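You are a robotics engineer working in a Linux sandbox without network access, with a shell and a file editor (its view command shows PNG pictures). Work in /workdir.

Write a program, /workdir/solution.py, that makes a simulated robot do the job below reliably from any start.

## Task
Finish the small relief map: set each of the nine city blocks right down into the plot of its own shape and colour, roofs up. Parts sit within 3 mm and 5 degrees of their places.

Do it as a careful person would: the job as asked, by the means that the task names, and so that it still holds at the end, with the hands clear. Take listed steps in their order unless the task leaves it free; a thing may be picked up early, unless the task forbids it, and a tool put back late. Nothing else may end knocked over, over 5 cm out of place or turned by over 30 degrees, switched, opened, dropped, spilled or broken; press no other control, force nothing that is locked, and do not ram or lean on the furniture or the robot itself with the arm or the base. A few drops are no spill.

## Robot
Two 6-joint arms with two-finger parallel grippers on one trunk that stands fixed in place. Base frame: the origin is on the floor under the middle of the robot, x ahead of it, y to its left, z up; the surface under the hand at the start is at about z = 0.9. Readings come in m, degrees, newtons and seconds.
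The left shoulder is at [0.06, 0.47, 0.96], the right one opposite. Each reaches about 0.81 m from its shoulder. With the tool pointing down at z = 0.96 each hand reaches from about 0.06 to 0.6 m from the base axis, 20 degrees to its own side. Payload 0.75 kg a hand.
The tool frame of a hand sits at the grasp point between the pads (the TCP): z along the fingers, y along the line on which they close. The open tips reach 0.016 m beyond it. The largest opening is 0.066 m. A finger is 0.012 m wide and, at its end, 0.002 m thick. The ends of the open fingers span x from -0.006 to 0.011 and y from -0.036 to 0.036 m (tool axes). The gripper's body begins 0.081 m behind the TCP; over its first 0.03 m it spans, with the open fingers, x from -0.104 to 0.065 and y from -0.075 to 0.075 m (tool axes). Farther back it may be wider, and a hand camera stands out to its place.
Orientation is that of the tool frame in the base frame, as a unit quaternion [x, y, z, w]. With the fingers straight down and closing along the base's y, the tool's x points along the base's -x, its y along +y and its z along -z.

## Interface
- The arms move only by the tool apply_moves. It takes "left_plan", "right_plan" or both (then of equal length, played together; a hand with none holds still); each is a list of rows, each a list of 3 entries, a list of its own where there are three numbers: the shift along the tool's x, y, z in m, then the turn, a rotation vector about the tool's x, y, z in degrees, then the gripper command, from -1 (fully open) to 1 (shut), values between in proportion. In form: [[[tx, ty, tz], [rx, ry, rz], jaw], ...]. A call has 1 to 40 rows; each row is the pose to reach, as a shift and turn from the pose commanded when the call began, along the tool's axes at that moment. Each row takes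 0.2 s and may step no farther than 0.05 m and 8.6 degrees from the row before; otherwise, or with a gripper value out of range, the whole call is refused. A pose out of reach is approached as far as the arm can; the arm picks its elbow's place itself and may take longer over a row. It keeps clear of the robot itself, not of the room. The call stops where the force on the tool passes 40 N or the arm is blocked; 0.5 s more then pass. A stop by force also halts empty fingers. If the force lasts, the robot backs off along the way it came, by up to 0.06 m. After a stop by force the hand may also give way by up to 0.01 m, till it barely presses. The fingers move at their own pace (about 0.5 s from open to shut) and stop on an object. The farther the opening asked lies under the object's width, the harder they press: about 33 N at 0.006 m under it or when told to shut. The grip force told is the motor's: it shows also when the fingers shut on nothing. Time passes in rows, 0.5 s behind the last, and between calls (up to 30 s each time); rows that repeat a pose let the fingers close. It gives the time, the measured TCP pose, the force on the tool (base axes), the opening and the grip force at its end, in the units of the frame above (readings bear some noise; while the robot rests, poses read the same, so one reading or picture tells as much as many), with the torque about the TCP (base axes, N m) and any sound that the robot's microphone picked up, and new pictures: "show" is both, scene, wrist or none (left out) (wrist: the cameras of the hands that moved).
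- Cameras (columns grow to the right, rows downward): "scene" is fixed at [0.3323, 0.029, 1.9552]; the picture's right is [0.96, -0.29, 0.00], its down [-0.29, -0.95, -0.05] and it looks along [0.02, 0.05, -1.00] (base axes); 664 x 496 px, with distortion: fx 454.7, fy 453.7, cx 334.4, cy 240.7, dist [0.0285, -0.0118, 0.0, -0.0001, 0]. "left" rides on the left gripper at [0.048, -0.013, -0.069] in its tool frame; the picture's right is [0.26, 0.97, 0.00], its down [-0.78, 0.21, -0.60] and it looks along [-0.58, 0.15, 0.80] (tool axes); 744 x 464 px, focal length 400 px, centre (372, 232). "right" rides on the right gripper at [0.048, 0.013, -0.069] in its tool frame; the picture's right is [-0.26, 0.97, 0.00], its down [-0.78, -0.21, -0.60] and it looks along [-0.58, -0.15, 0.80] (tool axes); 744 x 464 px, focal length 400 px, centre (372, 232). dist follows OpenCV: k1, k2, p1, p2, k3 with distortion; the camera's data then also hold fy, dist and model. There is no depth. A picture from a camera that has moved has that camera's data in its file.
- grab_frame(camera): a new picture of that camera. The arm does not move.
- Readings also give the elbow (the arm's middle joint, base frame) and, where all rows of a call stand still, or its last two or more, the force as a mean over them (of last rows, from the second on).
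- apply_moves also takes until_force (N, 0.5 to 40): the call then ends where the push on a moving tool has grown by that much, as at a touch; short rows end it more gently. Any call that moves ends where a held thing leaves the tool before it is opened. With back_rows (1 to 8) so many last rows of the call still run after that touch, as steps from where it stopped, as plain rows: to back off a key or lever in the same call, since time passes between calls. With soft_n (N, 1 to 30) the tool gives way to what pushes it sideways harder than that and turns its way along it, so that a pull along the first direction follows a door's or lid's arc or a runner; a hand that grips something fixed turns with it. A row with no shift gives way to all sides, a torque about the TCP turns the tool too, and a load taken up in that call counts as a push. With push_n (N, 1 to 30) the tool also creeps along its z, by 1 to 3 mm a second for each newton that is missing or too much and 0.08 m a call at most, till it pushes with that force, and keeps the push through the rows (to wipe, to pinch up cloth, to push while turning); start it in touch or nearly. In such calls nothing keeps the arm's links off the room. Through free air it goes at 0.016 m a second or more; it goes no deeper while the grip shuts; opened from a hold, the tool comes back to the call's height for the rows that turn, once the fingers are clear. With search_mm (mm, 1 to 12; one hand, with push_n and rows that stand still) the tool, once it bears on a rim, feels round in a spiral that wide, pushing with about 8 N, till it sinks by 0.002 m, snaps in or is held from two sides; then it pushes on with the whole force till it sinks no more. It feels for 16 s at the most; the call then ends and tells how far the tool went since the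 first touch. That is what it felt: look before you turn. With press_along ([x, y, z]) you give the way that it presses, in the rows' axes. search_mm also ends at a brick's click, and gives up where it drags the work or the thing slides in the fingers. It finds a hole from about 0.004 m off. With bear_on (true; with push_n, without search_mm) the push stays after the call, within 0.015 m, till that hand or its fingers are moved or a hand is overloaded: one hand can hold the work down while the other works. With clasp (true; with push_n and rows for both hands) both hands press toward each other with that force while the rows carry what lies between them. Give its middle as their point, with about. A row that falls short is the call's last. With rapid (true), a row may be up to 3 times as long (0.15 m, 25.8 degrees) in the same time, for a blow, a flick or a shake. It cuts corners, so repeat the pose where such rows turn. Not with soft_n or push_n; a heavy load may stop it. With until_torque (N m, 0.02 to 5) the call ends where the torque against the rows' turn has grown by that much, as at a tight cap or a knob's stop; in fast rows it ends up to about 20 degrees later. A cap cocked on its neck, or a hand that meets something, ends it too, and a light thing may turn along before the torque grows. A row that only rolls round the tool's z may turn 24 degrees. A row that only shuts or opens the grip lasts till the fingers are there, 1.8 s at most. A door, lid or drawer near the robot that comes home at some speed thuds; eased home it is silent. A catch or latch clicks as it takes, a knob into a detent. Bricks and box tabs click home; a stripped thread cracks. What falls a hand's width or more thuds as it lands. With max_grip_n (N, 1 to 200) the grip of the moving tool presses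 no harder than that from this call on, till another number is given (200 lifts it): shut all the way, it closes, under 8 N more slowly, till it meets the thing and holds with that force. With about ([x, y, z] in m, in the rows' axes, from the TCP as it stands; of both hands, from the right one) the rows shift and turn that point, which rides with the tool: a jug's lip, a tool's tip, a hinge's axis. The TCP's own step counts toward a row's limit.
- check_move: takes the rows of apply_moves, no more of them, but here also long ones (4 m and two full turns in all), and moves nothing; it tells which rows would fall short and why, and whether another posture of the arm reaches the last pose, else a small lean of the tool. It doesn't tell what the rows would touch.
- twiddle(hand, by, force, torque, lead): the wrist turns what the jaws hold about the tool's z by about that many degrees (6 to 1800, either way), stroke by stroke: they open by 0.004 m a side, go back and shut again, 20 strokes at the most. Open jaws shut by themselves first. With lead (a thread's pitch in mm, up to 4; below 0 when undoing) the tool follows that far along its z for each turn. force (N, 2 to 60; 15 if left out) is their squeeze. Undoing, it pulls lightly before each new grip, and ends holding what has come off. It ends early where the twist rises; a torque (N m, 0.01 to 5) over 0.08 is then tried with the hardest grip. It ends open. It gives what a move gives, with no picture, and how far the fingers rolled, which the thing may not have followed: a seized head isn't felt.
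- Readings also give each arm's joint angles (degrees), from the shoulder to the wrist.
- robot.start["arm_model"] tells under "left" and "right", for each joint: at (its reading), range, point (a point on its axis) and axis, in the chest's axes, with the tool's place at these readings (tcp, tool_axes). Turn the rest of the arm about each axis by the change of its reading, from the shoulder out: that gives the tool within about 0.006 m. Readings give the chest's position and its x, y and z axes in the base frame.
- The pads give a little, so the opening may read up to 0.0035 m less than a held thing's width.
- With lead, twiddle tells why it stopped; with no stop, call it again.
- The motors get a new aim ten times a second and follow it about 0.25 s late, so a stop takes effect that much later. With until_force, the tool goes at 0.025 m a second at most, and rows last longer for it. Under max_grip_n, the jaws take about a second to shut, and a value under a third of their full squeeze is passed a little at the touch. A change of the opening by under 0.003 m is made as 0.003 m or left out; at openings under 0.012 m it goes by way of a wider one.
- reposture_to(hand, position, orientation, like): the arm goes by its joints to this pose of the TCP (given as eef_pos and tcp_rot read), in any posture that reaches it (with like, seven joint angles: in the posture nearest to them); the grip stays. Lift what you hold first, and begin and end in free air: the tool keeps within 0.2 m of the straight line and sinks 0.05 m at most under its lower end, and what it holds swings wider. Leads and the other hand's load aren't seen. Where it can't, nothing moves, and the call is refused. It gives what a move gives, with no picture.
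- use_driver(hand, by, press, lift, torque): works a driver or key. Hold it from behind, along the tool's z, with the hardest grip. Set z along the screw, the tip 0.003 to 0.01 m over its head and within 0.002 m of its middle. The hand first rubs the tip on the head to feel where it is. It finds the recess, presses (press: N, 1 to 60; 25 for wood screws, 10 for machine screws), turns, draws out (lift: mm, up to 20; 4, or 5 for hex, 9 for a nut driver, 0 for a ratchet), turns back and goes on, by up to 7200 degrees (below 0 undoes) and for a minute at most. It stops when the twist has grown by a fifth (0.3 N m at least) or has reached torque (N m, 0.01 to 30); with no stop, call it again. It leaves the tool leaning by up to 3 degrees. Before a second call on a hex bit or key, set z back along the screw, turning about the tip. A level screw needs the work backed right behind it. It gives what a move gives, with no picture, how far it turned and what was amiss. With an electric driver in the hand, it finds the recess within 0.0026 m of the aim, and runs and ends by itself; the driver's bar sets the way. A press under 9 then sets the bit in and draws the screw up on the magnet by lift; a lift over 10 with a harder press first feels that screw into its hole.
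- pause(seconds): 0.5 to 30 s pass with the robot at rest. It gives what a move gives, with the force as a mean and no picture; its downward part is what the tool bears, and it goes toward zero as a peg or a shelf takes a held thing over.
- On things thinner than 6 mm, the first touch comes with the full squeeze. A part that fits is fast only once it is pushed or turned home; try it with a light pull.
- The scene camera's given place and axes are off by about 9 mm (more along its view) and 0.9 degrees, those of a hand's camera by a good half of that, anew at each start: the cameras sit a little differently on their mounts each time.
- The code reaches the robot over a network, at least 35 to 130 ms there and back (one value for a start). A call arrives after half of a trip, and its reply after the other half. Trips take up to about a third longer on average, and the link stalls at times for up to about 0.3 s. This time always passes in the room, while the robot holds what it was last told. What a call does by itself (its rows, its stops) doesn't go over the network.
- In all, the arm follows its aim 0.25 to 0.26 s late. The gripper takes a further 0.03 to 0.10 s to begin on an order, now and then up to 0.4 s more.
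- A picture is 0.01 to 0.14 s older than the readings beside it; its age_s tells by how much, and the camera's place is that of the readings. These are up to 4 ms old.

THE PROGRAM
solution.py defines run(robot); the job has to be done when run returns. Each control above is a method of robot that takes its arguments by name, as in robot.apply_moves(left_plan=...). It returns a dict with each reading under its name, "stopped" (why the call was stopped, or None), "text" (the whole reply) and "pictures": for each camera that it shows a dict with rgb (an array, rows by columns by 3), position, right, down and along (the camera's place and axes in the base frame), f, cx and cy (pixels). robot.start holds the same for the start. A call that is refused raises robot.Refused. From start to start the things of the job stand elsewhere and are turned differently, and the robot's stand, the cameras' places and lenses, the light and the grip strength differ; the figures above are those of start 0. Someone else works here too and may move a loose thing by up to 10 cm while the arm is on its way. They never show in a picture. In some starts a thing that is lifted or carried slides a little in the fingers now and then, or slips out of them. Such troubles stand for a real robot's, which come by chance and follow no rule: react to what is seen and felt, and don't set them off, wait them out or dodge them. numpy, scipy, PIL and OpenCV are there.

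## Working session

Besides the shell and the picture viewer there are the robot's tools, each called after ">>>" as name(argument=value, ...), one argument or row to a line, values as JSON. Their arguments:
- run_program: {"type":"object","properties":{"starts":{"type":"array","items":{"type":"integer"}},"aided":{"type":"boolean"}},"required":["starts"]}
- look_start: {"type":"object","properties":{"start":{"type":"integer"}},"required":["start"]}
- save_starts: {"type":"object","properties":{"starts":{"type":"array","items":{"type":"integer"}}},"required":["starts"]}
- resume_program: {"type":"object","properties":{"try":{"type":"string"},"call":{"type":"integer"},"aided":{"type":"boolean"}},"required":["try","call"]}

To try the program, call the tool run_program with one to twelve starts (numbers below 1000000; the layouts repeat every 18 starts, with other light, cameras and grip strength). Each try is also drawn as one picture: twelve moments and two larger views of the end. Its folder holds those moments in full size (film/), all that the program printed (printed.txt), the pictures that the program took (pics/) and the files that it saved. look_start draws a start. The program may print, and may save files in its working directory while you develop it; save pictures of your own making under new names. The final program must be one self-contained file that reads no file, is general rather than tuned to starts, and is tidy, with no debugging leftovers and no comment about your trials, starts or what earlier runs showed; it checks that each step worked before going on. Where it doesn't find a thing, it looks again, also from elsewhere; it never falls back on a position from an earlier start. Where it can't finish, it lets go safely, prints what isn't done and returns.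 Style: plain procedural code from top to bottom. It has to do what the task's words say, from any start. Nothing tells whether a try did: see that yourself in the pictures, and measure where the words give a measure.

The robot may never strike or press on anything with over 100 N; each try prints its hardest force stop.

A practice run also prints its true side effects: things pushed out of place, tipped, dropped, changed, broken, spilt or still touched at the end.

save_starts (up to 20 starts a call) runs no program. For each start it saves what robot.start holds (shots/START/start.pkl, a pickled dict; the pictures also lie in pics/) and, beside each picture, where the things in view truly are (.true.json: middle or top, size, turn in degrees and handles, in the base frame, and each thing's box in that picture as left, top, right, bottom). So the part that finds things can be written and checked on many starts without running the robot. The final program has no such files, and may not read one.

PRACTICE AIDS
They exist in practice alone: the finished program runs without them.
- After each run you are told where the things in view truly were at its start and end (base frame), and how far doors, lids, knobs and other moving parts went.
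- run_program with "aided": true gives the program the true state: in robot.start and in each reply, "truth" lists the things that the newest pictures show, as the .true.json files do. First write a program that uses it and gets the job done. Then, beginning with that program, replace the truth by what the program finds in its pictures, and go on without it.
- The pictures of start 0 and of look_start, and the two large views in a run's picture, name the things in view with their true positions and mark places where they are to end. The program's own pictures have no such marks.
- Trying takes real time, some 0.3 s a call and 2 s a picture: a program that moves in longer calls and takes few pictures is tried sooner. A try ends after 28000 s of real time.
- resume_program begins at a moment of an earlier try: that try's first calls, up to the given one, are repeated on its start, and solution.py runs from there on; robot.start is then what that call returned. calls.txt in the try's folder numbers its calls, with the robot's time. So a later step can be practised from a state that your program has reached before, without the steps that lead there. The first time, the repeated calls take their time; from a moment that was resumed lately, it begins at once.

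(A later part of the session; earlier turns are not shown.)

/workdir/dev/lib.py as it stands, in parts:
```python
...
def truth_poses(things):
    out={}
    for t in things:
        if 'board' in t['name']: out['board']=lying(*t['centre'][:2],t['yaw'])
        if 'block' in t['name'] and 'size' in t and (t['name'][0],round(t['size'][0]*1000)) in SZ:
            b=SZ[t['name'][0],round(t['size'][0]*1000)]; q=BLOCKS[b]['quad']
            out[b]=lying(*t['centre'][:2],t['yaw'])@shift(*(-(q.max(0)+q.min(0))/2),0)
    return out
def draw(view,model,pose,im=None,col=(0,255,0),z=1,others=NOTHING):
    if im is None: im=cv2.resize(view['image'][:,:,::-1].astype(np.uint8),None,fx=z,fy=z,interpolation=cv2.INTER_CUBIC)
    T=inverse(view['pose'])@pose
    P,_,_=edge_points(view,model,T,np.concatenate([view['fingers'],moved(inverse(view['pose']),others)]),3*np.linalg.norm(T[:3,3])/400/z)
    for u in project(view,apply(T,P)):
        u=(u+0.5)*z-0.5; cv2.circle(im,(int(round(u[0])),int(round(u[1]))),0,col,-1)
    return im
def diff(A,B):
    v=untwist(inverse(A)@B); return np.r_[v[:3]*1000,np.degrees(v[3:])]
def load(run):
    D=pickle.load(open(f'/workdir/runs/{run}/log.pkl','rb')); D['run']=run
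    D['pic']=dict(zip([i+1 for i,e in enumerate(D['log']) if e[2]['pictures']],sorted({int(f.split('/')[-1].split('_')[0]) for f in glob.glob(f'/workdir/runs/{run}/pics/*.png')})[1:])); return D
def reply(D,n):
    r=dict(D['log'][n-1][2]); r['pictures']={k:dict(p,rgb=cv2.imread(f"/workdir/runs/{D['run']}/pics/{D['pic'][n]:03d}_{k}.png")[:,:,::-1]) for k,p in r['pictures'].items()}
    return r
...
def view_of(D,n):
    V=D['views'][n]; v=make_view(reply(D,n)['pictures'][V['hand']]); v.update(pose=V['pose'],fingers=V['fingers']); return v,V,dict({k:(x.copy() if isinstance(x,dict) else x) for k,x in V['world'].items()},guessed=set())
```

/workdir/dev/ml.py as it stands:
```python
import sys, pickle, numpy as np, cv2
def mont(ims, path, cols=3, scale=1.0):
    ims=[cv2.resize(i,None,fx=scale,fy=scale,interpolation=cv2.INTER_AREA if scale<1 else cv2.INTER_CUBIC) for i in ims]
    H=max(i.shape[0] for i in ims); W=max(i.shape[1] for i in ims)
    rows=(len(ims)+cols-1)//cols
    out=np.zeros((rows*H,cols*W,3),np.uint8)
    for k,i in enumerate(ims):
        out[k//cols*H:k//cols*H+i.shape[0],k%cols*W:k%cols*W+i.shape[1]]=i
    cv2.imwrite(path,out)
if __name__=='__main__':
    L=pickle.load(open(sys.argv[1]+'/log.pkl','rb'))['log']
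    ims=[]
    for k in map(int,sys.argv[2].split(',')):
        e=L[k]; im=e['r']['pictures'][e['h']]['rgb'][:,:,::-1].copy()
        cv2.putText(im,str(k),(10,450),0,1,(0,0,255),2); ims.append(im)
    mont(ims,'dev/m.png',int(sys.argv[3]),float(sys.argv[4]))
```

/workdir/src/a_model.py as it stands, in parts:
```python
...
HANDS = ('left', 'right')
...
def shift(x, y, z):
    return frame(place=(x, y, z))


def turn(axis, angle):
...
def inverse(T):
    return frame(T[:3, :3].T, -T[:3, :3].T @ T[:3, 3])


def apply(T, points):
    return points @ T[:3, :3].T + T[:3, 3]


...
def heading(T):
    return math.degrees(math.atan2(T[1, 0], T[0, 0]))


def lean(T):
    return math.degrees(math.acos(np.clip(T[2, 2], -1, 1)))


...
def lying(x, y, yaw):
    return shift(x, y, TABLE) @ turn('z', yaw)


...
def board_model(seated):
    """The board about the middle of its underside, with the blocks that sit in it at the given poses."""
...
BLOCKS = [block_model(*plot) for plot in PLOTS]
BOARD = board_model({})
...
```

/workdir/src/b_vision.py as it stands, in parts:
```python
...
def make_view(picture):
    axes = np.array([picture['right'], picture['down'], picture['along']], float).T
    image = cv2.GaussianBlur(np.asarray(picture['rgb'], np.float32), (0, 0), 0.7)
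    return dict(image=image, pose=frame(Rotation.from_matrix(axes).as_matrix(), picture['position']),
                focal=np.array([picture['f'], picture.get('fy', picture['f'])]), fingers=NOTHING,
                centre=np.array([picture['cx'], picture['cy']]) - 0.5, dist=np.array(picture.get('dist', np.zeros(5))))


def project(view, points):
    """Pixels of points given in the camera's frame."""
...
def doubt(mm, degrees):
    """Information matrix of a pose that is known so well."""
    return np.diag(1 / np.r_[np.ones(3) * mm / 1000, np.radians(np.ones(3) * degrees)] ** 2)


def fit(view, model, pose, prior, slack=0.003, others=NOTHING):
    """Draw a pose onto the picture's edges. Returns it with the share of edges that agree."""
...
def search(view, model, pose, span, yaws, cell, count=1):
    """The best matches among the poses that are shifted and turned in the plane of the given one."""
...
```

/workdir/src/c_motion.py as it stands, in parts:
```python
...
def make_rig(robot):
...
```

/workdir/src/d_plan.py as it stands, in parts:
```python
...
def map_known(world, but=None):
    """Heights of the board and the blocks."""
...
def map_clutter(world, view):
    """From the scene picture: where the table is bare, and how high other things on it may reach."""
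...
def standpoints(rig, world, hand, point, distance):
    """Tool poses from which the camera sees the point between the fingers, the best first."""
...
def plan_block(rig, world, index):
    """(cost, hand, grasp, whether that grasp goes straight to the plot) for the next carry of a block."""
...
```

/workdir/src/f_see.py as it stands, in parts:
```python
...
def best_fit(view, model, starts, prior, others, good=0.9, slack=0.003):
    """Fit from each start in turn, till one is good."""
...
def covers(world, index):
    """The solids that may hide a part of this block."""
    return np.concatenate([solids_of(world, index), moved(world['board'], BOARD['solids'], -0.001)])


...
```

```bash
cd /workdir && cat src/z_dev.py; cat dev/build.py; ls runs/015_start9; cut -c1-260 runs/015_start9/notes.txt | head -40; echo ......; cut -c1-260 runs/015_start9/notes.txt | tail -30
```

```text
import pickle
np.set_printoptions(precision=2, suppress=True, linewidth=200)
LOG = []
def note(*a):
    print('[%d]' % len(LOG), *a, file=open('notes.txt', 'a'))
def dd(A, B):
    v = untwist(inverse(A) @ B); return np.r_[v[:3] * 1000, np.degrees(v[3:])]
class Recorder:
    def __init__(self, robot):
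        self.robot, self.start, self.Refused = robot, robot.start, robot.Refused
    def __getattr__(self, name):
        def call(**kw):
            r = getattr(self.robot, name)(**kw)
            LOG.append((name, kw, {**r, 'pictures': {k: {a: b for a, b in p.items() if a != 'rgb'} for k, p in r.get('pictures', {}).items()}}))
            if r.get('stopped') or 'out of reach' in r['text']:
                note('   !!', r['stopped'], [l for l in r['text'].split('\n') if not l.startswith(('left', 'right', 'chest', 'time_s', 'truth'))][:3])
            return r
        return call
_look = look
VIEWS = {}
def look(rig, hand):
    view = _look(rig, hand)
    VIEWS[len(LOG)] = dict(hand=hand, pose=view['pose'], fingers=view['fingers'], tool=tool_pose(rig, hand), offsets=rig[hand]['offsets'],
                           world={k: (v.copy() if hasattr(v, 'copy') else v) for k, v in WORLD[0].items() if k in ('board', 'loose', 'seated')})
    return view
WORLD = []
_prepare = prepare
def prepare(rig, world):
    WORLD.append(world)
    return _prepare(rig, world)
main = run
def run(robot):
    try:
        main(Recorder(robot))
    finally:
        pickle.dump(dict(start=robot.start, log=LOG, views=VIEWS), open('log.pkl', 'wb'))
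import sys,glob
parts=sorted(glob.glob('/workdir/src/[a-y]_*.py'))+['/workdir/src/z_%s.py'%n for n in sys.argv[1:]]
s=''.join(open(p).read() for p in parts)
if not sys.argv[1:]:
    s=''.join(l for l in s.splitlines(True) if not l.lstrip().startswith('note('))
open('/workdir/solution.py','w').write(s); print(s.count('\n'),'lines')
calls.txt
film
film.png
log.pkl
notes.txt
pics
printed.txt
solution.py
[3] scene board 0.76 [-43.2   33.52   5.    -0.1    0.13 -89.15]
[5]     view 0.99 fingers 0.68 [-14.69  12.19 -14.47  -3.01   3.01   1.29]
[8]     view 0.87 fingers 0.95 [-12.66  23.25 -10.15  -1.59   1.28   1.8 ]
[10]     view 0.89 fingers 0.71 [-22.42  21.23  -7.62   0.6    2.63   3.67]
[12]     view 0.97 fingers 0.76 [-18.47  28.11   2.33   1.82   0.16   3.18]
[14]     view 0.99 fingers 0.99 [-19.54  21.73  -8.74   0.45   2.77   2.98]
[17]     view 0.93 fingers 0.96 [24.07 26.29 12.86  2.47 -5.44  3.  ]
[20]     view 0.98 fingers 0.99 [-8.82 11.42 13.65  2.29 -4.12  4.57]
[22]     view 0.97 fingers 0.84 [17.95 28.29  4.5   2.96 -5.34  4.47]
[25]     view 0.98 fingers 0.99 [11.34 13.68 18.72  1.27 -5.09  2.64]
[27]     view 0.86 fingers 0.88 [17.81 26.05  8.59  2.95 -5.54  4.17]
[28] calibration {'left': array([ 1.21, -0.14,  0.08, -2.24, -2.19,  4.34,  0.15,  0.23,  0.19]), 'right': array([-1.49,  0.05, -0.45,  3.55, -1.76,  3.12,  0.2 ,  0.18,  0.13])} 0.7480935250824428 10
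[29] scene board 0.76 [  5.71 -26.44   4.4   -0.14   0.02  -0.05]
[29]   scene block 2 1.52 [ 0.62 -0.06] -4.569651960748031
[29]   scene block 8 1.50 [ 0.43 -0.14] -158.8529010938437
[29]   scene block 3 1.45 [0.42 0.33] 84.78002251380032
[29]   scene block 1 1.44 [0.43 0.23] 41.13041902900815
[29]   scene block 0 1.40 [ 0.53 -0.28] 67.49575142117014
[29]   scene block 7 1.40 [0.56 0.24] -0.9852077650897432
[29]   scene block 5 1.39 [0.54 0.33] 64.47881005602095
[29]   scene block 6 1.39 [ 0.66 -0.17] 72.45152308755777
[29]   scene block 4 1.25 [ 0.43 -0.24] -7.055985621224872
[29] === block 3 left True 0.0 [0.17 0.  ] seated []
[31]     block 3 0.98 [-6.7  -2.94  1.04  0.08 -0.19 -0.11]
[31]    lead [-0.01  0.1   0.   -0.   -0.   -0.  ]
[34]    at grasp [-0.6   0.5   0.03 -0.39 -0.1   0.11] 0.016
[35]    width 51.4 49.7
[37]     held 0.87 [ 0.45 -0.38  0.26 -0.29  0.19  0.01]
[39]     held 0.86 [ 0.07  0.06  0.05  0.17  0.08 -0.05]
[39]     board 1.00 [ 0.11 -0.61  0.4   0.05 -0.06 -0.03]
[39]    rel [ 1.65 -3.36 58.69  0.52  0.64  0.26] F [-10.4, 11.9, -4.6]
[39]   corner 1 5.0
[39] FAULT dropboard
[43]   LOST 3 [0.45 0.11 1.02]
[46]     board 0.90 [-0.1  -0.14 -0.03  0.03 -0.02  0.09]
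[46]     hunt 0 -1.00 None
[46]     hunt 1 0.51 (array([0.43, 0.22, 0.9 ]), 3)
[46]     hunt 2 -1.00 None
[46]     hunt 3 0.97 (array([0.45, 0.11, 0.92]), 5)
[46]     hunt 4 -1.00 None
......
[404]    width 35.8 36.5
[406]     held 0.96 [-1.7  -0.44 -0.31  0.23  0.99 -0.41]
[409]     held 0.96 [ 0.02  0.05 -0.06  0.05 -0.17  0.08]
[409]     board 0.79 [-0.49 -1.06  0.56 -0.    0.02 -0.49]
[409]    rel [-19.38   3.03  46.15  -0.81  -0.88   0.26] F [16.0, -5.9, 0.3]
[409]   corner 2 4.3
[414]     held 0.96 [ 0.08  0.03 -0.09  0.1  -0.16  0.01]
[414]     board 0.75 [0.11 0.5  0.6  0.06 0.04 0.06]
[414]    rel [-5.79 -2.78 12.61 -5.22  4.78  0.04] F [-4.9, 3.3, 1.6]
[414]    above [-1.03 -0.47 -1.95 -0.97 -0.45 -1.54 -1.   -0.48 -1.59]
[416]    dip [2.93 2.4 ] [2.35 8.15 8.74]
[421]     held 0.93 [-0.06 -0.08  0.02 -0.19  0.18 -0.07]
[421]     board 0.75 [ 0.78  0.94  0.58  0.18  0.02 -0.35]
[421]    rel [ 0.69  0.33  6.18 -4.04  3.94  0.23] F [2.0, 0.5, 5.8]
[421]    snug [-0.18 -0.35] [2.24 6.94 7.09]
[426]     held 0.94 [ 0.19 -0.04 -0.09 -0.09 -0.66  0.01]
[426]     board 0.75 [ 0.38  0.16  0.64  0.13  0.04 -0.2 ]
[426]    rel [ 0.67  0.29  4.97 -3.75  3.17  0.26] F [-3.7, 4.2, 6.7]
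[426]    deep [-0.19 -0.37] [1.65 5.77 5.55] yaw 0.15
[428]     held 0.95 [ 0.3  -0.05 -0.1  -0.16 -1.12 -0.06]
[428]     board 0.77 [ 0.04  0.42  0.58  0.07  0.06 -0.14]
[428]    rel [ 0.64  0.26  3.84 -3.72  2.1   0.25] F [-4.4, 4.5, 7.8]
[428]    deep [-0.2  -0.36] [1.29 4.85 3.88] yaw 0.19
[431]     block 0 0.97 [ 1.26  0.26 -0.67 -0.78  0.27  0.09]
[431]     board 0.71 [ 0.16 -0.21  0.32  0.09 -0.13  0.04]
[431]    released [ 1.17  0.52 -0.21 -0.79  0.46  0.05]
[433] scene board 0.57 [ 0.75  0.96  3.3  -0.11 -0.01  0.78]
[434] scene board 0.57 [ 0.42  0.94  3.44 -0.11  0.    0.71]
[435] scene board 0.57 [ 0.73  1.08  3.48 -0.11 -0.01  0.79]
[436] scene board 0.57 [ 0.63  1.04  3.46 -0.11 -0.01  0.82]
```

```bash
cd /workdir && grep -n "block 2\|hunt 2 0\.[6-9]\|===\|scene" runs/015_start9/notes.txt | cut -c1-200; cat runs/015_start9/printed.txt | head; cat dev/lib.py; cat dev/t_plan.py
```

```text
1:[3] scene board 0.76 [-43.2   33.52   5.    -0.1    0.13 -89.15]
13:[29] scene board 0.76 [  5.71 -26.44   4.4   -0.14   0.02  -0.05]
14:[29]   scene block 2 1.52 [ 0.62 -0.06] -4.569651960748031
15:[29]   scene block 8 1.50 [ 0.43 -0.14] -158.8529010938437
16:[29]   scene block 3 1.45 [0.42 0.33] 84.78002251380032
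17:[29]   scene block 1 1.44 [0.43 0.23] 41.13041902900815
18:[29]   scene block 0 1.40 [ 0.53 -0.28] 67.49575142117014
19:[29]   scene block 7 1.40 [0.56 0.24] -0.9852077650897432
20:[29]   scene block 5 1.39 [0.54 0.33] 64.47881005602095
21:[29]   scene block 6 1.39 [ 0.66 -0.17] 72.45152308755777
22:[29]   scene block 4 1.25 [ 0.43 -0.24] -7.055985621224872
23:[29] === block 3 left True 0.0 [0.17 0.  ] seated []
45:[48] scene board 0.68 [ 0.25  0.5   3.27 -0.11  0.01 -0.31]
46:[48] === block 3 left True 0.0 [0.17 0.  ] seated []
72:[80] === block 7 left True 0.0 [0.17 0.  ] seated [3]
98:[113] === block 8 right True 0.2 [0.34 0.  ] seated [3, 7]
118:[134] scene board 0.59 [-1.06 -0.12  2.59 -0.06  0.01 -0.03]
119:[134] === block 8 right True 0.3 [0.34 0.  ] seated [3, 7]
145:[159] === block 1 left True 1.4 [0.57 0.  ] seated [3, 7, 8]
171:[190] === block 5 left True 1.6 [0.47 0.  ] seated [1, 3, 7, 8]
201:[230] === block 4 right False 7.7 [0.47 0.  ] seated [1, 3, 5, 7, 8]
208:[237] scene board 0.57 [ 0.57 -2.02  2.3  -0.1   0.01 -0.17]
209:[237] === block 4 right True 2.5 [0.64 0.  ] seated [1, 3, 5, 7, 8]
241:[278] === block 0 right False 5.5 [0.17 0.  ] seated [1, 3, 4, 5, 7, 8]
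255:[296] scene board 0.55 [-1.78 -1.72  2.14 -0.06  0.03 -0.82]
259:[300] scene board 0.55 [-1.57 -1.62  2.35 -0.07  0.02 -0.68]
260:[300] === block 6 right False 11.9 [0.47 0.18] seated [1, 3, 4, 5, 7, 8]
269:[317] === block 6 left True 2.0 [0.64 0.  ] seated [1, 3, 4, 5, 7, 8]
299:[357] scene board 0.56 [ 0.86 -0.39  2.83 -0.11 -0.01  0.13]
300:[357] === block 0 right False 19.4 [0.77 0.  ] seated [1, 3, 4, 5, 6, 7, 8]
311:[377] scene board 0.55 [ 0.65 -0.6   2.58 -0.1  -0.01 -0.02]
312:[377] === block 0 right False 8.5 [0.17 0.  ] seated [1, 3, 4, 5, 6, 7, 8]
321:[398] scene board 0.55 [ 0.75 -0.52  2.6  -0.1  -0.01  0.03]
322:[398] === block 0 left True 1.5 [0.57 0.  ] seated [1, 3, 4, 5, 6, 7, 8]
352:[433] scene board 0.57 [ 0.75  0.96  3.3  -0.11 -0.01  0.78]
353:[434] scene board 0.57 [ 0.42  0.94  3.44 -0.11  0.    0.71]
354:[435] scene board 0.57 [ 0.73  1.08  3.48 -0.11 -0.01  0.79]
355:[436] scene board 0.57 [ 0.63  1.04  3.46 -0.11 -0.01  0.82]
Not set: orange block 3.
import sys,pickle,json,glob,time
sys.path.insert(0,'/workdir/dev')
for _f in sorted(glob.glob('/workdir/src/[a-y]_*.py')): exec(compile(open(_f).read(),_f,'exec'))
from ml import mont
def note(*a): pass
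def dd(A,B): return diff(A,B)
np.set_printoptions(precision=2,suppress=True,linewidth=190)
SZ={('g',70):0,('p',82):1,('o',70):2,('p',59):3,('o',84):4,('g',71):5,('o',58):6,('g',82):7,('p',73):8}
def truth_poses(things):
    out={}
    for t in things:
        if 'board' in t['name']: out['board']=lying(*t['centre'][:2],t['yaw'])
        if 'block' in t['name'] and 'size' in t and (t['name'][0],round(t['size'][0]*1000)) in SZ:
            b=SZ[t['name'][0],round(t['size'][0]*1000)]; q=BLOCKS[b]['quad']
            out[b]=lying(*t['centre'][:2],t['yaw'])@shift(*(-(q.max(0)+q.min(0))/2),0)
    return out
def draw(view,model,pose,im=None,col=(0,255,0),z=1,others=NOTHING):
    if im is None: im=cv2.resize(view['image'][:,:,::-1].astype(np.uint8),None,fx=z,fy=z,interpolation=cv2.INTER_CUBIC)
    T=inverse(view['pose'])@pose
    P,_,_=edge_points(view,model,T,np.concatenate([view['fingers'],moved(inverse(view['pose']),others)]),3*np.linalg.norm(T[:3,3])/400/z)
    for u in project(view,apply(T,P)):
        u=(u+0.5)*z-0.5; cv2.circle(im,(int(round(u[0])),int(round(u[1]))),0,col,-1)
    return im
def diff(A,B):
    v=untwist(inverse(A)@B); return np.r_[v[:3]*1000,np.degrees(v[3:])]
def load(run):
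    D=pickle.load(open(f'/workdir/runs/{run}/log.pkl','rb')); D['run']=run
    D['pic']=dict(zip([i+1 for i,e in enumerate(D['log']) if e[2]['pictures']],sorted({int(f.split('/')[-1].split('_')[0]) for f in glob.glob(f'/workdir/runs/{run}/pics/*.png')})[1:])); return D
def reply(D,n):
    r=dict(D['log'][n-1][2]); r['pictures']={k:dict(p,rgb=cv2.imread(f"/workdir/runs/{D['run']}/pics/{D['pic'][n]:03d}_{k}.png")[:,:,::-1]) for k,p in r['pictures'].items()}
    return r
def show(D,ns,cols=3,scale=0.7,path='/workdir/dev/m.png'):
    ims=[]
    for n in ns:
        for k,p in reply(D,n)['pictures'].items():
            im=p['rgb'][:,:,::-1].copy(); cv2.putText(im,str(n),(10,450),0,1,(0,0,255),2); ims.append(im)
    mont(ims,path,cols,scale)

def view_of(D,n):
    V=D['views'][n]; v=make_view(reply(D,n)['pictures'][V['hand']]); v.update(pose=V['pose'],fingers=V['fingers']); return v,V,dict({k:(x.copy() if isinstance(x,dict) else x) for k,x in V['world'].items()},guessed=set())
exec(open('/workdir/dev/lib.py').read())
cv2.setNumThreads(1)
class R: pass
def gname(g):
    P=g['pose']; return '%d/%d%s'%(round(math.degrees(math.asin(P[2,0]))),round(math.degrees(math.asin(P[2,1]))),'r' if g['rough'] else '')
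def one(s0):
    s=s0%18; rng=np.random.default_rng(s0)
    st=pickle.load(open(f'shots/{s}/start.pkl','rb')); tr=truth_poses(json.load(open(f'shots/{s}/pics/000_scene.true.json'))['things'])
    v=make_view(st['pictures']['scene']); rb=R(); rb.start=st; rig=make_rig(rb)
    c=search(v,BOARD,tr['board'],0.04,range(-4,5,2),0.003); T,sup=fit(v,BOARD,c[0][1],doubt([5,5,3],[.3,.3,3]),0.005)
    v['pose']=tr['board']@inverse(lying(*T[:2,3],heading(T)))@v['pose']
    world=dict(board=tr.pop('board'),loose=tr,seated={},failed=[],stops=[]); map_clutter(world,v); t0=time.time(); line_=''
    if s0>=18:
        for h in HANDS: rig[h]['offsets']=rng.normal(0,2,6)
        world['board']=world['board']@shift(*rng.uniform(-.015,.015,2),0)@turn('z',rng.choice([0,180])+rng.uniform(-10,10))
        for b in tr: tr[b]=tr[b]@turn('z',rng.uniform(0,360))
    n=0
    while world['loose'] and n<20:
        n+=1
        plans={b:plan_block(rig,world,b) for b in world['loose']}
        b=min(plans,key=lambda b:plans[b][0]); cost,h,g,direct=plans[b]
        if h is None: line_+=' FAIL '+str(list(plans)); break
        stop=None
        if not direct: map_known(world,b); _,_,stop=best_stop(rig,world,b,[(0,h,g)],places_of(rig,world,b)); world['stops'].append(b)
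        q=joints(h,world['board']@BLOCKS[b]['seat']@g['pose'])-rig[h]['offsets']
        line_+=' %d%s%s(%.1f)%s'%(b,h[0].upper(),gname(g),cost,'e%d'%q[2] if stop is None else '>')
        if stop is None: world['seated'][b]=BLOCKS[b]['seat']; del world['loose'][b]
        else: world['loose'][b]=stop
    return '%d %.0fs%s'%(s0,time.time()-t0,line_)
if __name__=='__main__':
    with multiprocessing.Pool(2) as p:
        for l in p.imap(one,range(*map(int,sys.argv[1:]))): print(l,flush=True)
```

View /workdir/runs/015_start9/film.png

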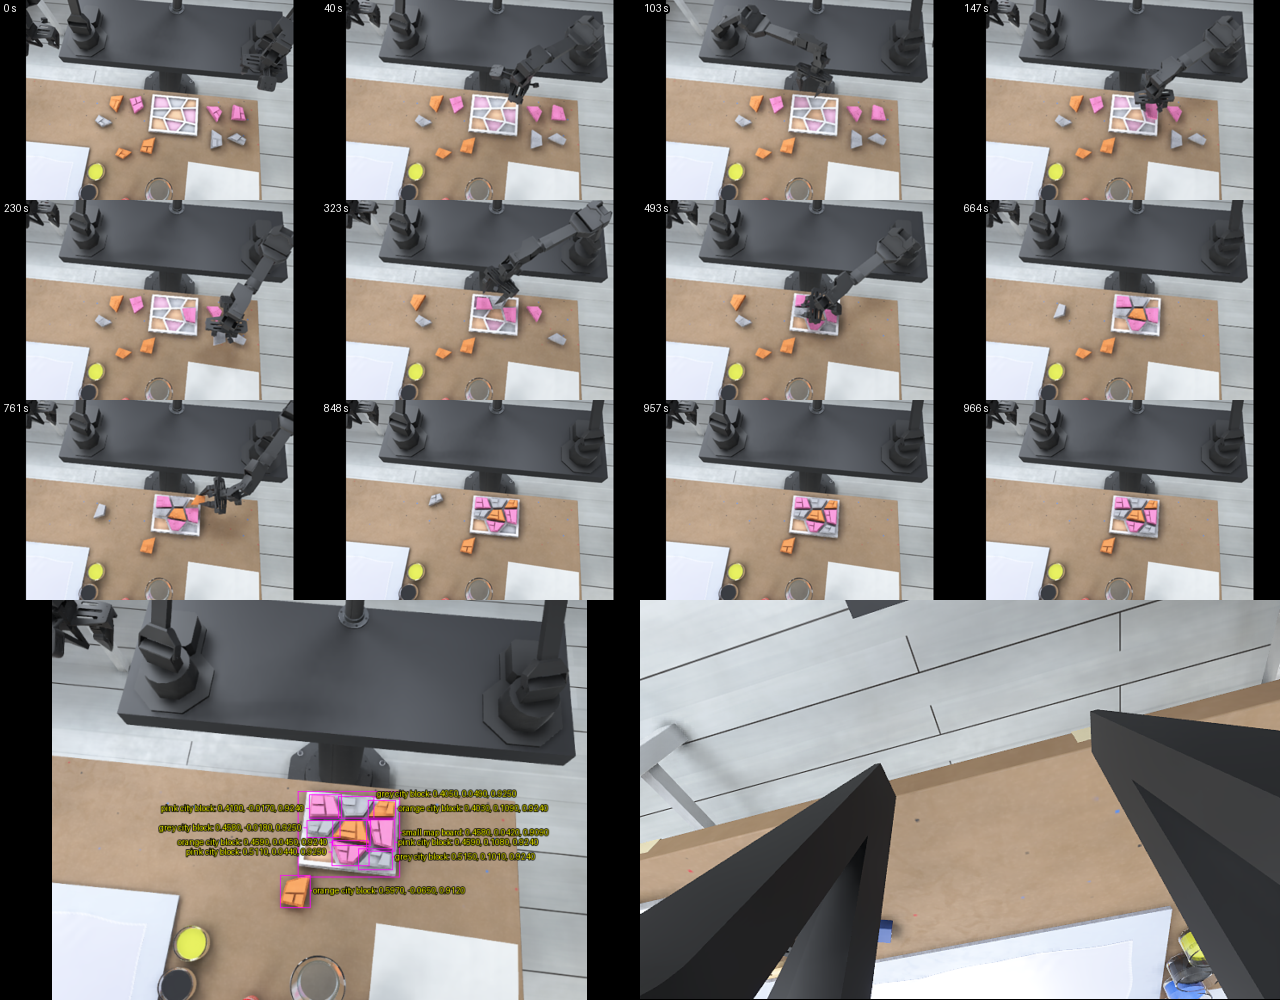

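```bash
cd /workdir && cat > dev/t2.py <<'E'
exec(open('/workdir/dev/lib.py').read())
D=load('015_start9')
class R: pass
rb=R(); rb.start=D['start']; rig=make_rig(rb)
ks=sorted(D['views'])
for n in ks:
    V=D['views'][n]; rig[V['hand']]['offsets']=V['offsets']
for n in ks[10::12]+ks[-1:]:
    W=D['views'][n]['world']; print(n, {k:v[:2,3].round(3).tolist() for k,v in W['loose'].items() if k==2})
v,V,W=view_of(D,ks[-1])
W.update(failed=[],stops=[],empty=[])
sv=make_view(reply(D,433)['pictures']['scene'])
c=search(sv,BOARD,W['board'],0.06,range(-4,5,2),0.003); T,sup=fit(sv,board_model(W['seated']),c[0][1],doubt([5,5,3],[.3,.3,3]),0.005)
print(sup)
sv['pose']=W['board']@inverse(lying(*T[:2,3],heading(T)))@sv['pose']
map_clutter(W,sv); map_known(W)
for d in (0.17,0.21,0.25,0.29,0.33):
    for h in HANDS:
        print(d,h,[round(c,1) for c,_ in standpoints(rig,W,h,np.array([0.61,-0.06,0.92]),d)[:8]])
W['loose'][2]=D['views'][ks[12]]['world']['loose'][2]
p=plan_block(rig,W,2); print(p[0],p[1],p[3])
im=draw(sv,board_model(W['seated']),W['board'],z=4)
c=project(sv,apply(inverse(sv['pose']),W['board'][None,:3,3]))[0]*4
x,y=c.astype(int); 
raw=cv2.resize(sv['image'][:,:,::-1].astype(np.uint8),None,fx=4,fy=4,interpolation=cv2.INTER_CUBIC)
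cv2.imwrite('dev/m.png',np.hstack([cv2.resize(a[y-250:y+250,x-250:x+250],None,fx=1.3,fy=1.3) for a in (raw,im)]))
E
python dev/t2.py; grep -h "scene board" runs/*/notes.txt | awk '{print $1,$4}' | grep -E "^\[[0-9]\] " | awk '{print $2}' | sort | uniq -c | head -30
```

```text
31 {2: [0.618, -0.062]}
88 {2: [0.618, -0.062]}
145 {2: [0.618, -0.062]}
193 {2: [0.618, -0.062]}
249 {2: [0.618, -0.062]}
308 {2: [0.618, -0.062]}
368 {}
431 {}
431 {}
0.4198803996874693
0.17 left []
0.17 right [3.7, 6.2, 9.4]
0.21 left []
0.21 right [1.4, 5.4]
0.25 left []
0.25 right []
0.29 left []
0.29 right []
0.33 left []
0.33 right []
36.5460117374798 right False
      2 0.76
      1 0.90
      4 0.92
      2 0.93
      2 0.95
      3 0.97
     11 0.98
      4 0.99
      4 1.00
```

View /workdir/dev/m.png

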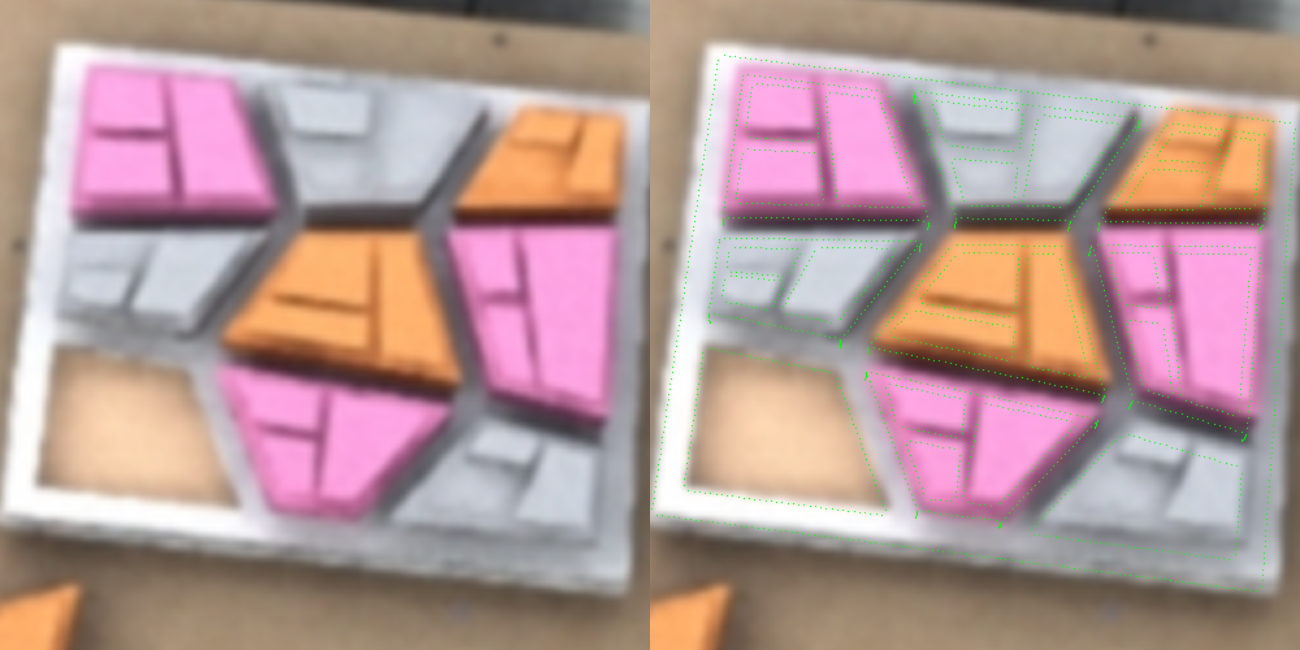

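```bash
cd /workdir && cat > dev/t2.py <<'E'
exec(open('/workdir/dev/lib.py').read())
D=load('015_start9')
tr=truth_poses(json.load(open('shots/9/pics/000_scene.true.json'))['things'])
ks=sorted(D['views']); W=D['views'][ks[10]]['world']
print('board',diff(tr['board'],W['board']), (W['board']-tr['board'])[:3,3]*1000)
for b,p in W['loose'].items(): print(b,p[:2,3],(p-tr[b])[:2,3]*1000)
p=D['start']['pictures']['scene']; print({k:v for k,v in p.items() if k!='rgb'})
D=load('015_start2')
ims=[]
for n in (218,222,229,275):
    v,V,W=view_of(D,n)
    pose=D['views'][222]['world']['loose'][1] if n==218 else W['loose'][1]
    f,s=fit(v,BLOCKS[1],pose,doubt(4,5),0.003,covers(W,1))
    im=draw(v,BLOCKS[1],f,z=2,others=covers(W,1)); c=(project(v,apply(inverse(v['pose']),f[None,:3,3]))[0]*2).astype(int)
    x,y=np.clip(c,300,[1488-300,928-300]); ims.append(im[y-300:y+300,x-300:x+300]); print(n,s,sorted(W['seated']))
mont(ims,'dev/m.png',2,1)
E
python dev/t2.py
```

```text
board [-1.46 11.16  0.63  0.    0.   -0.09] [11.14  1.66  0.63]
2 [ 0.62 -0.06] [14.99  1.37]
8 [ 0.43 -0.14] [ 9.81 -2.3 ]
3 [0.42 0.33] [6.16 8.4 ]
1 [0.43 0.23] [7.64 6.31]
0 [ 0.53 -0.28] [14.1  -4.18]
7 [0.56 0.24] [10.63  7.31]
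5 [0.54 0.33] [9.36 8.86]
6 [ 0.66 -0.17] [15.85 -1.44]
4 [ 0.43 -0.24] [11.08 -4.81]
{'position': array([0.72, 0.  , 1.91]), 'right': array([-0.11,  0.99,  0.  ]), 'down': array([ 0.93,  0.11, -0.34]), 'along': array([-0.34, -0.04, -0.94]), 'f': 555.1, 'cx': 334.4, 'cy': 240.7, 'fy': 553.8, 'dist': array([ 0.03, -0.01,  0.  , -0.  ,  0.  ]), 'model': 'radial', 'age_s': 0.093}
218 0.8204202069238462 [0, 2, 4, 6, 8]
222 0.6959938197982637 [0, 2, 4, 6, 8]
229 0.5289996311117287 [0, 2, 4, 6, 8]
275 0.5059738468657555 [0, 2, 4, 6, 8]
```

View /workdir/dev/m.png

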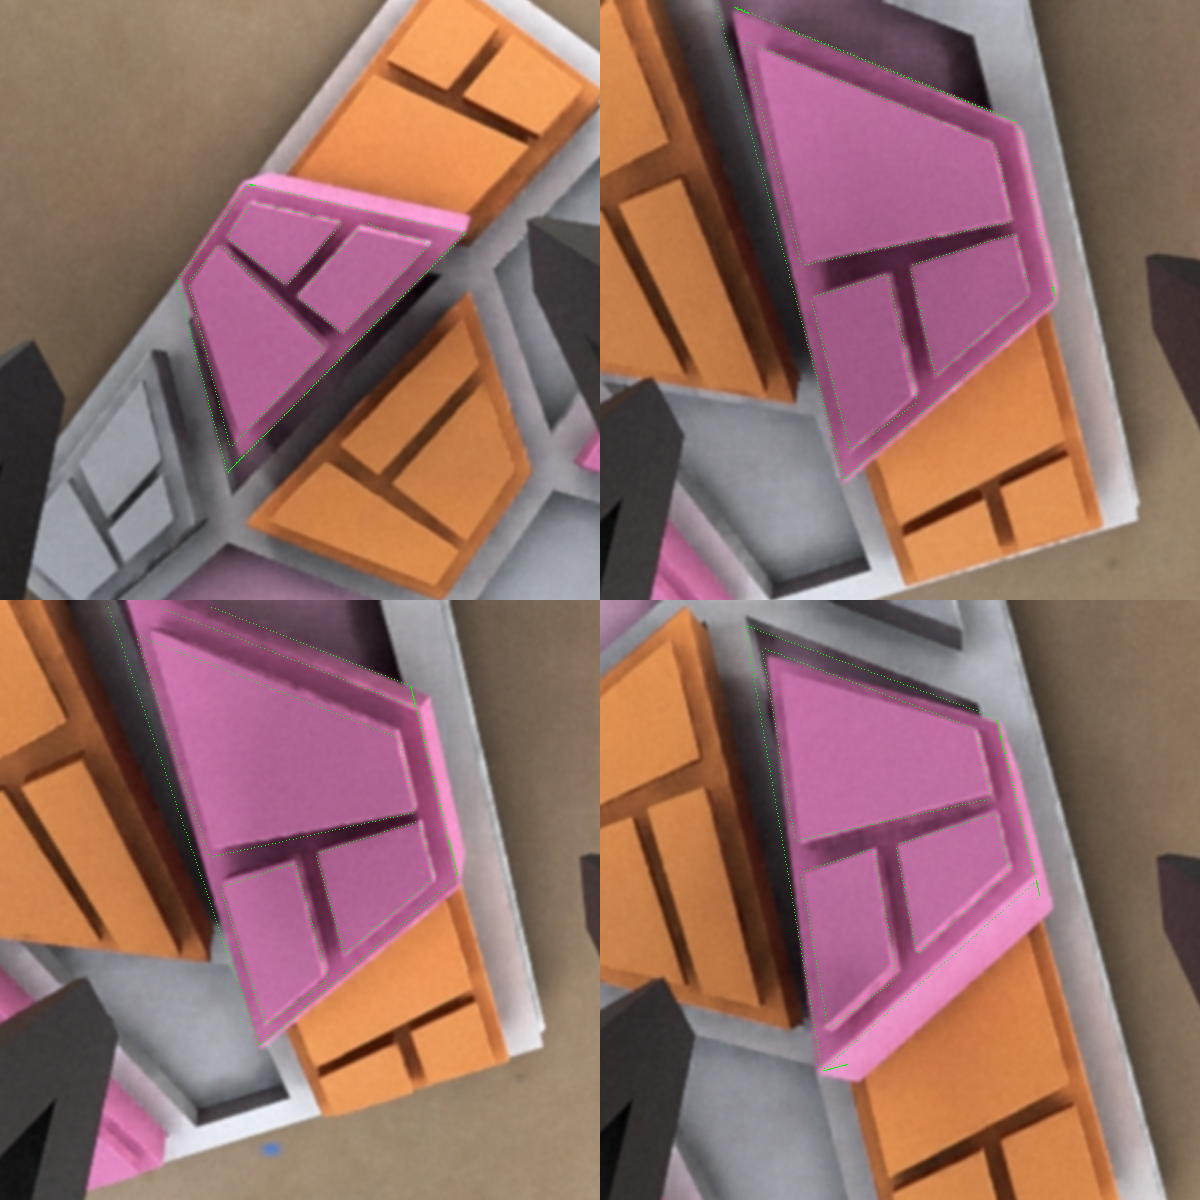

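```bash
cd /workdir && cat > dev/t2.py <<'E'
exec(open('/workdir/dev/lib.py').read())
def rock(view, block, pose, support, others):
    top=shift(0,0,block['top'])
    for _ in range(2):
        if support<0.88:
            starts=[pose@top@turn('z',yaw)@turn('x',angle)@turn('z',-yaw)@inverse(top) for angle in (10,22) for yaw in range(0,360,45)]
            pose,support=max((pose,support),best_fit(view,block,starts,doubt(8,10),others,0.9,0.004),key=lambda e:e[1])
    return pose,support
D=load('015_start2')
ims=[]
for n in (218,222,229,275,236,242,249,255,268,282):
    v,V,W=view_of(D,n)
    pose=D['views'][222]['world']['loose'][1] if n==218 else W['loose'][1]
    f,s=fit(v,BLOCKS[1],pose,doubt(4,5),0.003,covers(W,1)); t=time.time()
    f2,s2=rock(v,BLOCKS[1],f,s,covers(W,1))
    print(n,round(s,2),round(s2,2),f2[:3,3]*1000,lean(f),lean(f2),time.time()-t)
    f=f2
    im=draw(v,BLOCKS[1],f,z=2,others=covers(W,1)); c=(project(v,apply(inverse(v['pose']),f[None,:3,3]))[0]*2).astype(int)
    x,y=np.clip(c,300,[1488-300,928-300]); ims.append(im[y-300:y+300,x-300:x+300])
mont(ims[:4],'dev/m.png',2,0.8)
E
python dev/t2.py
```

```text
218 0.82 0.87 [ 464.01 -172.12  927.47] 8.644438233408128 21.427517194282764 0.5599181652069092
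222 0.7 0.88 [ 463.94 -171.86  927.78] 13.062854116931904 20.11612946845992 0.8444092273712158
229 0.53 0.87 [ 463.92 -171.77  927.52] 11.545344336044993 19.914148897115744 0.8208396434783936
275 0.51 0.77 [ 464.12 -171.79  927.1 ] 9.258916047395555 20.097745027817425 0.8044707775115967
236 0.56 0.82 [ 463.18 -172.13  927.74] 10.476741407709646 18.72793880361304 0.8329272270202637
242 0.66 0.82 [ 463.92 -171.66  927.69] 12.93373301002321 19.68128803142906 0.8443341255187988
249 0.57 0.81 [ 463.15 -172.58  927.67] 10.801116421838712 21.084384363910345 0.8078863620758057
255 0.71 0.86 [ 463.07 -172.25  927.92] 10.122889056345254 19.536704300219725 0.7690558433532715
268 0.51 0.9 [ 463.62 -171.77  927.23] 8.199690140726762 19.81490909832015 0.40081214904785156
282 0.54 0.82 [ 463.23 -172.47  927.36] 9.849987056146107 20.60846842072954 0.7998881340026855
```

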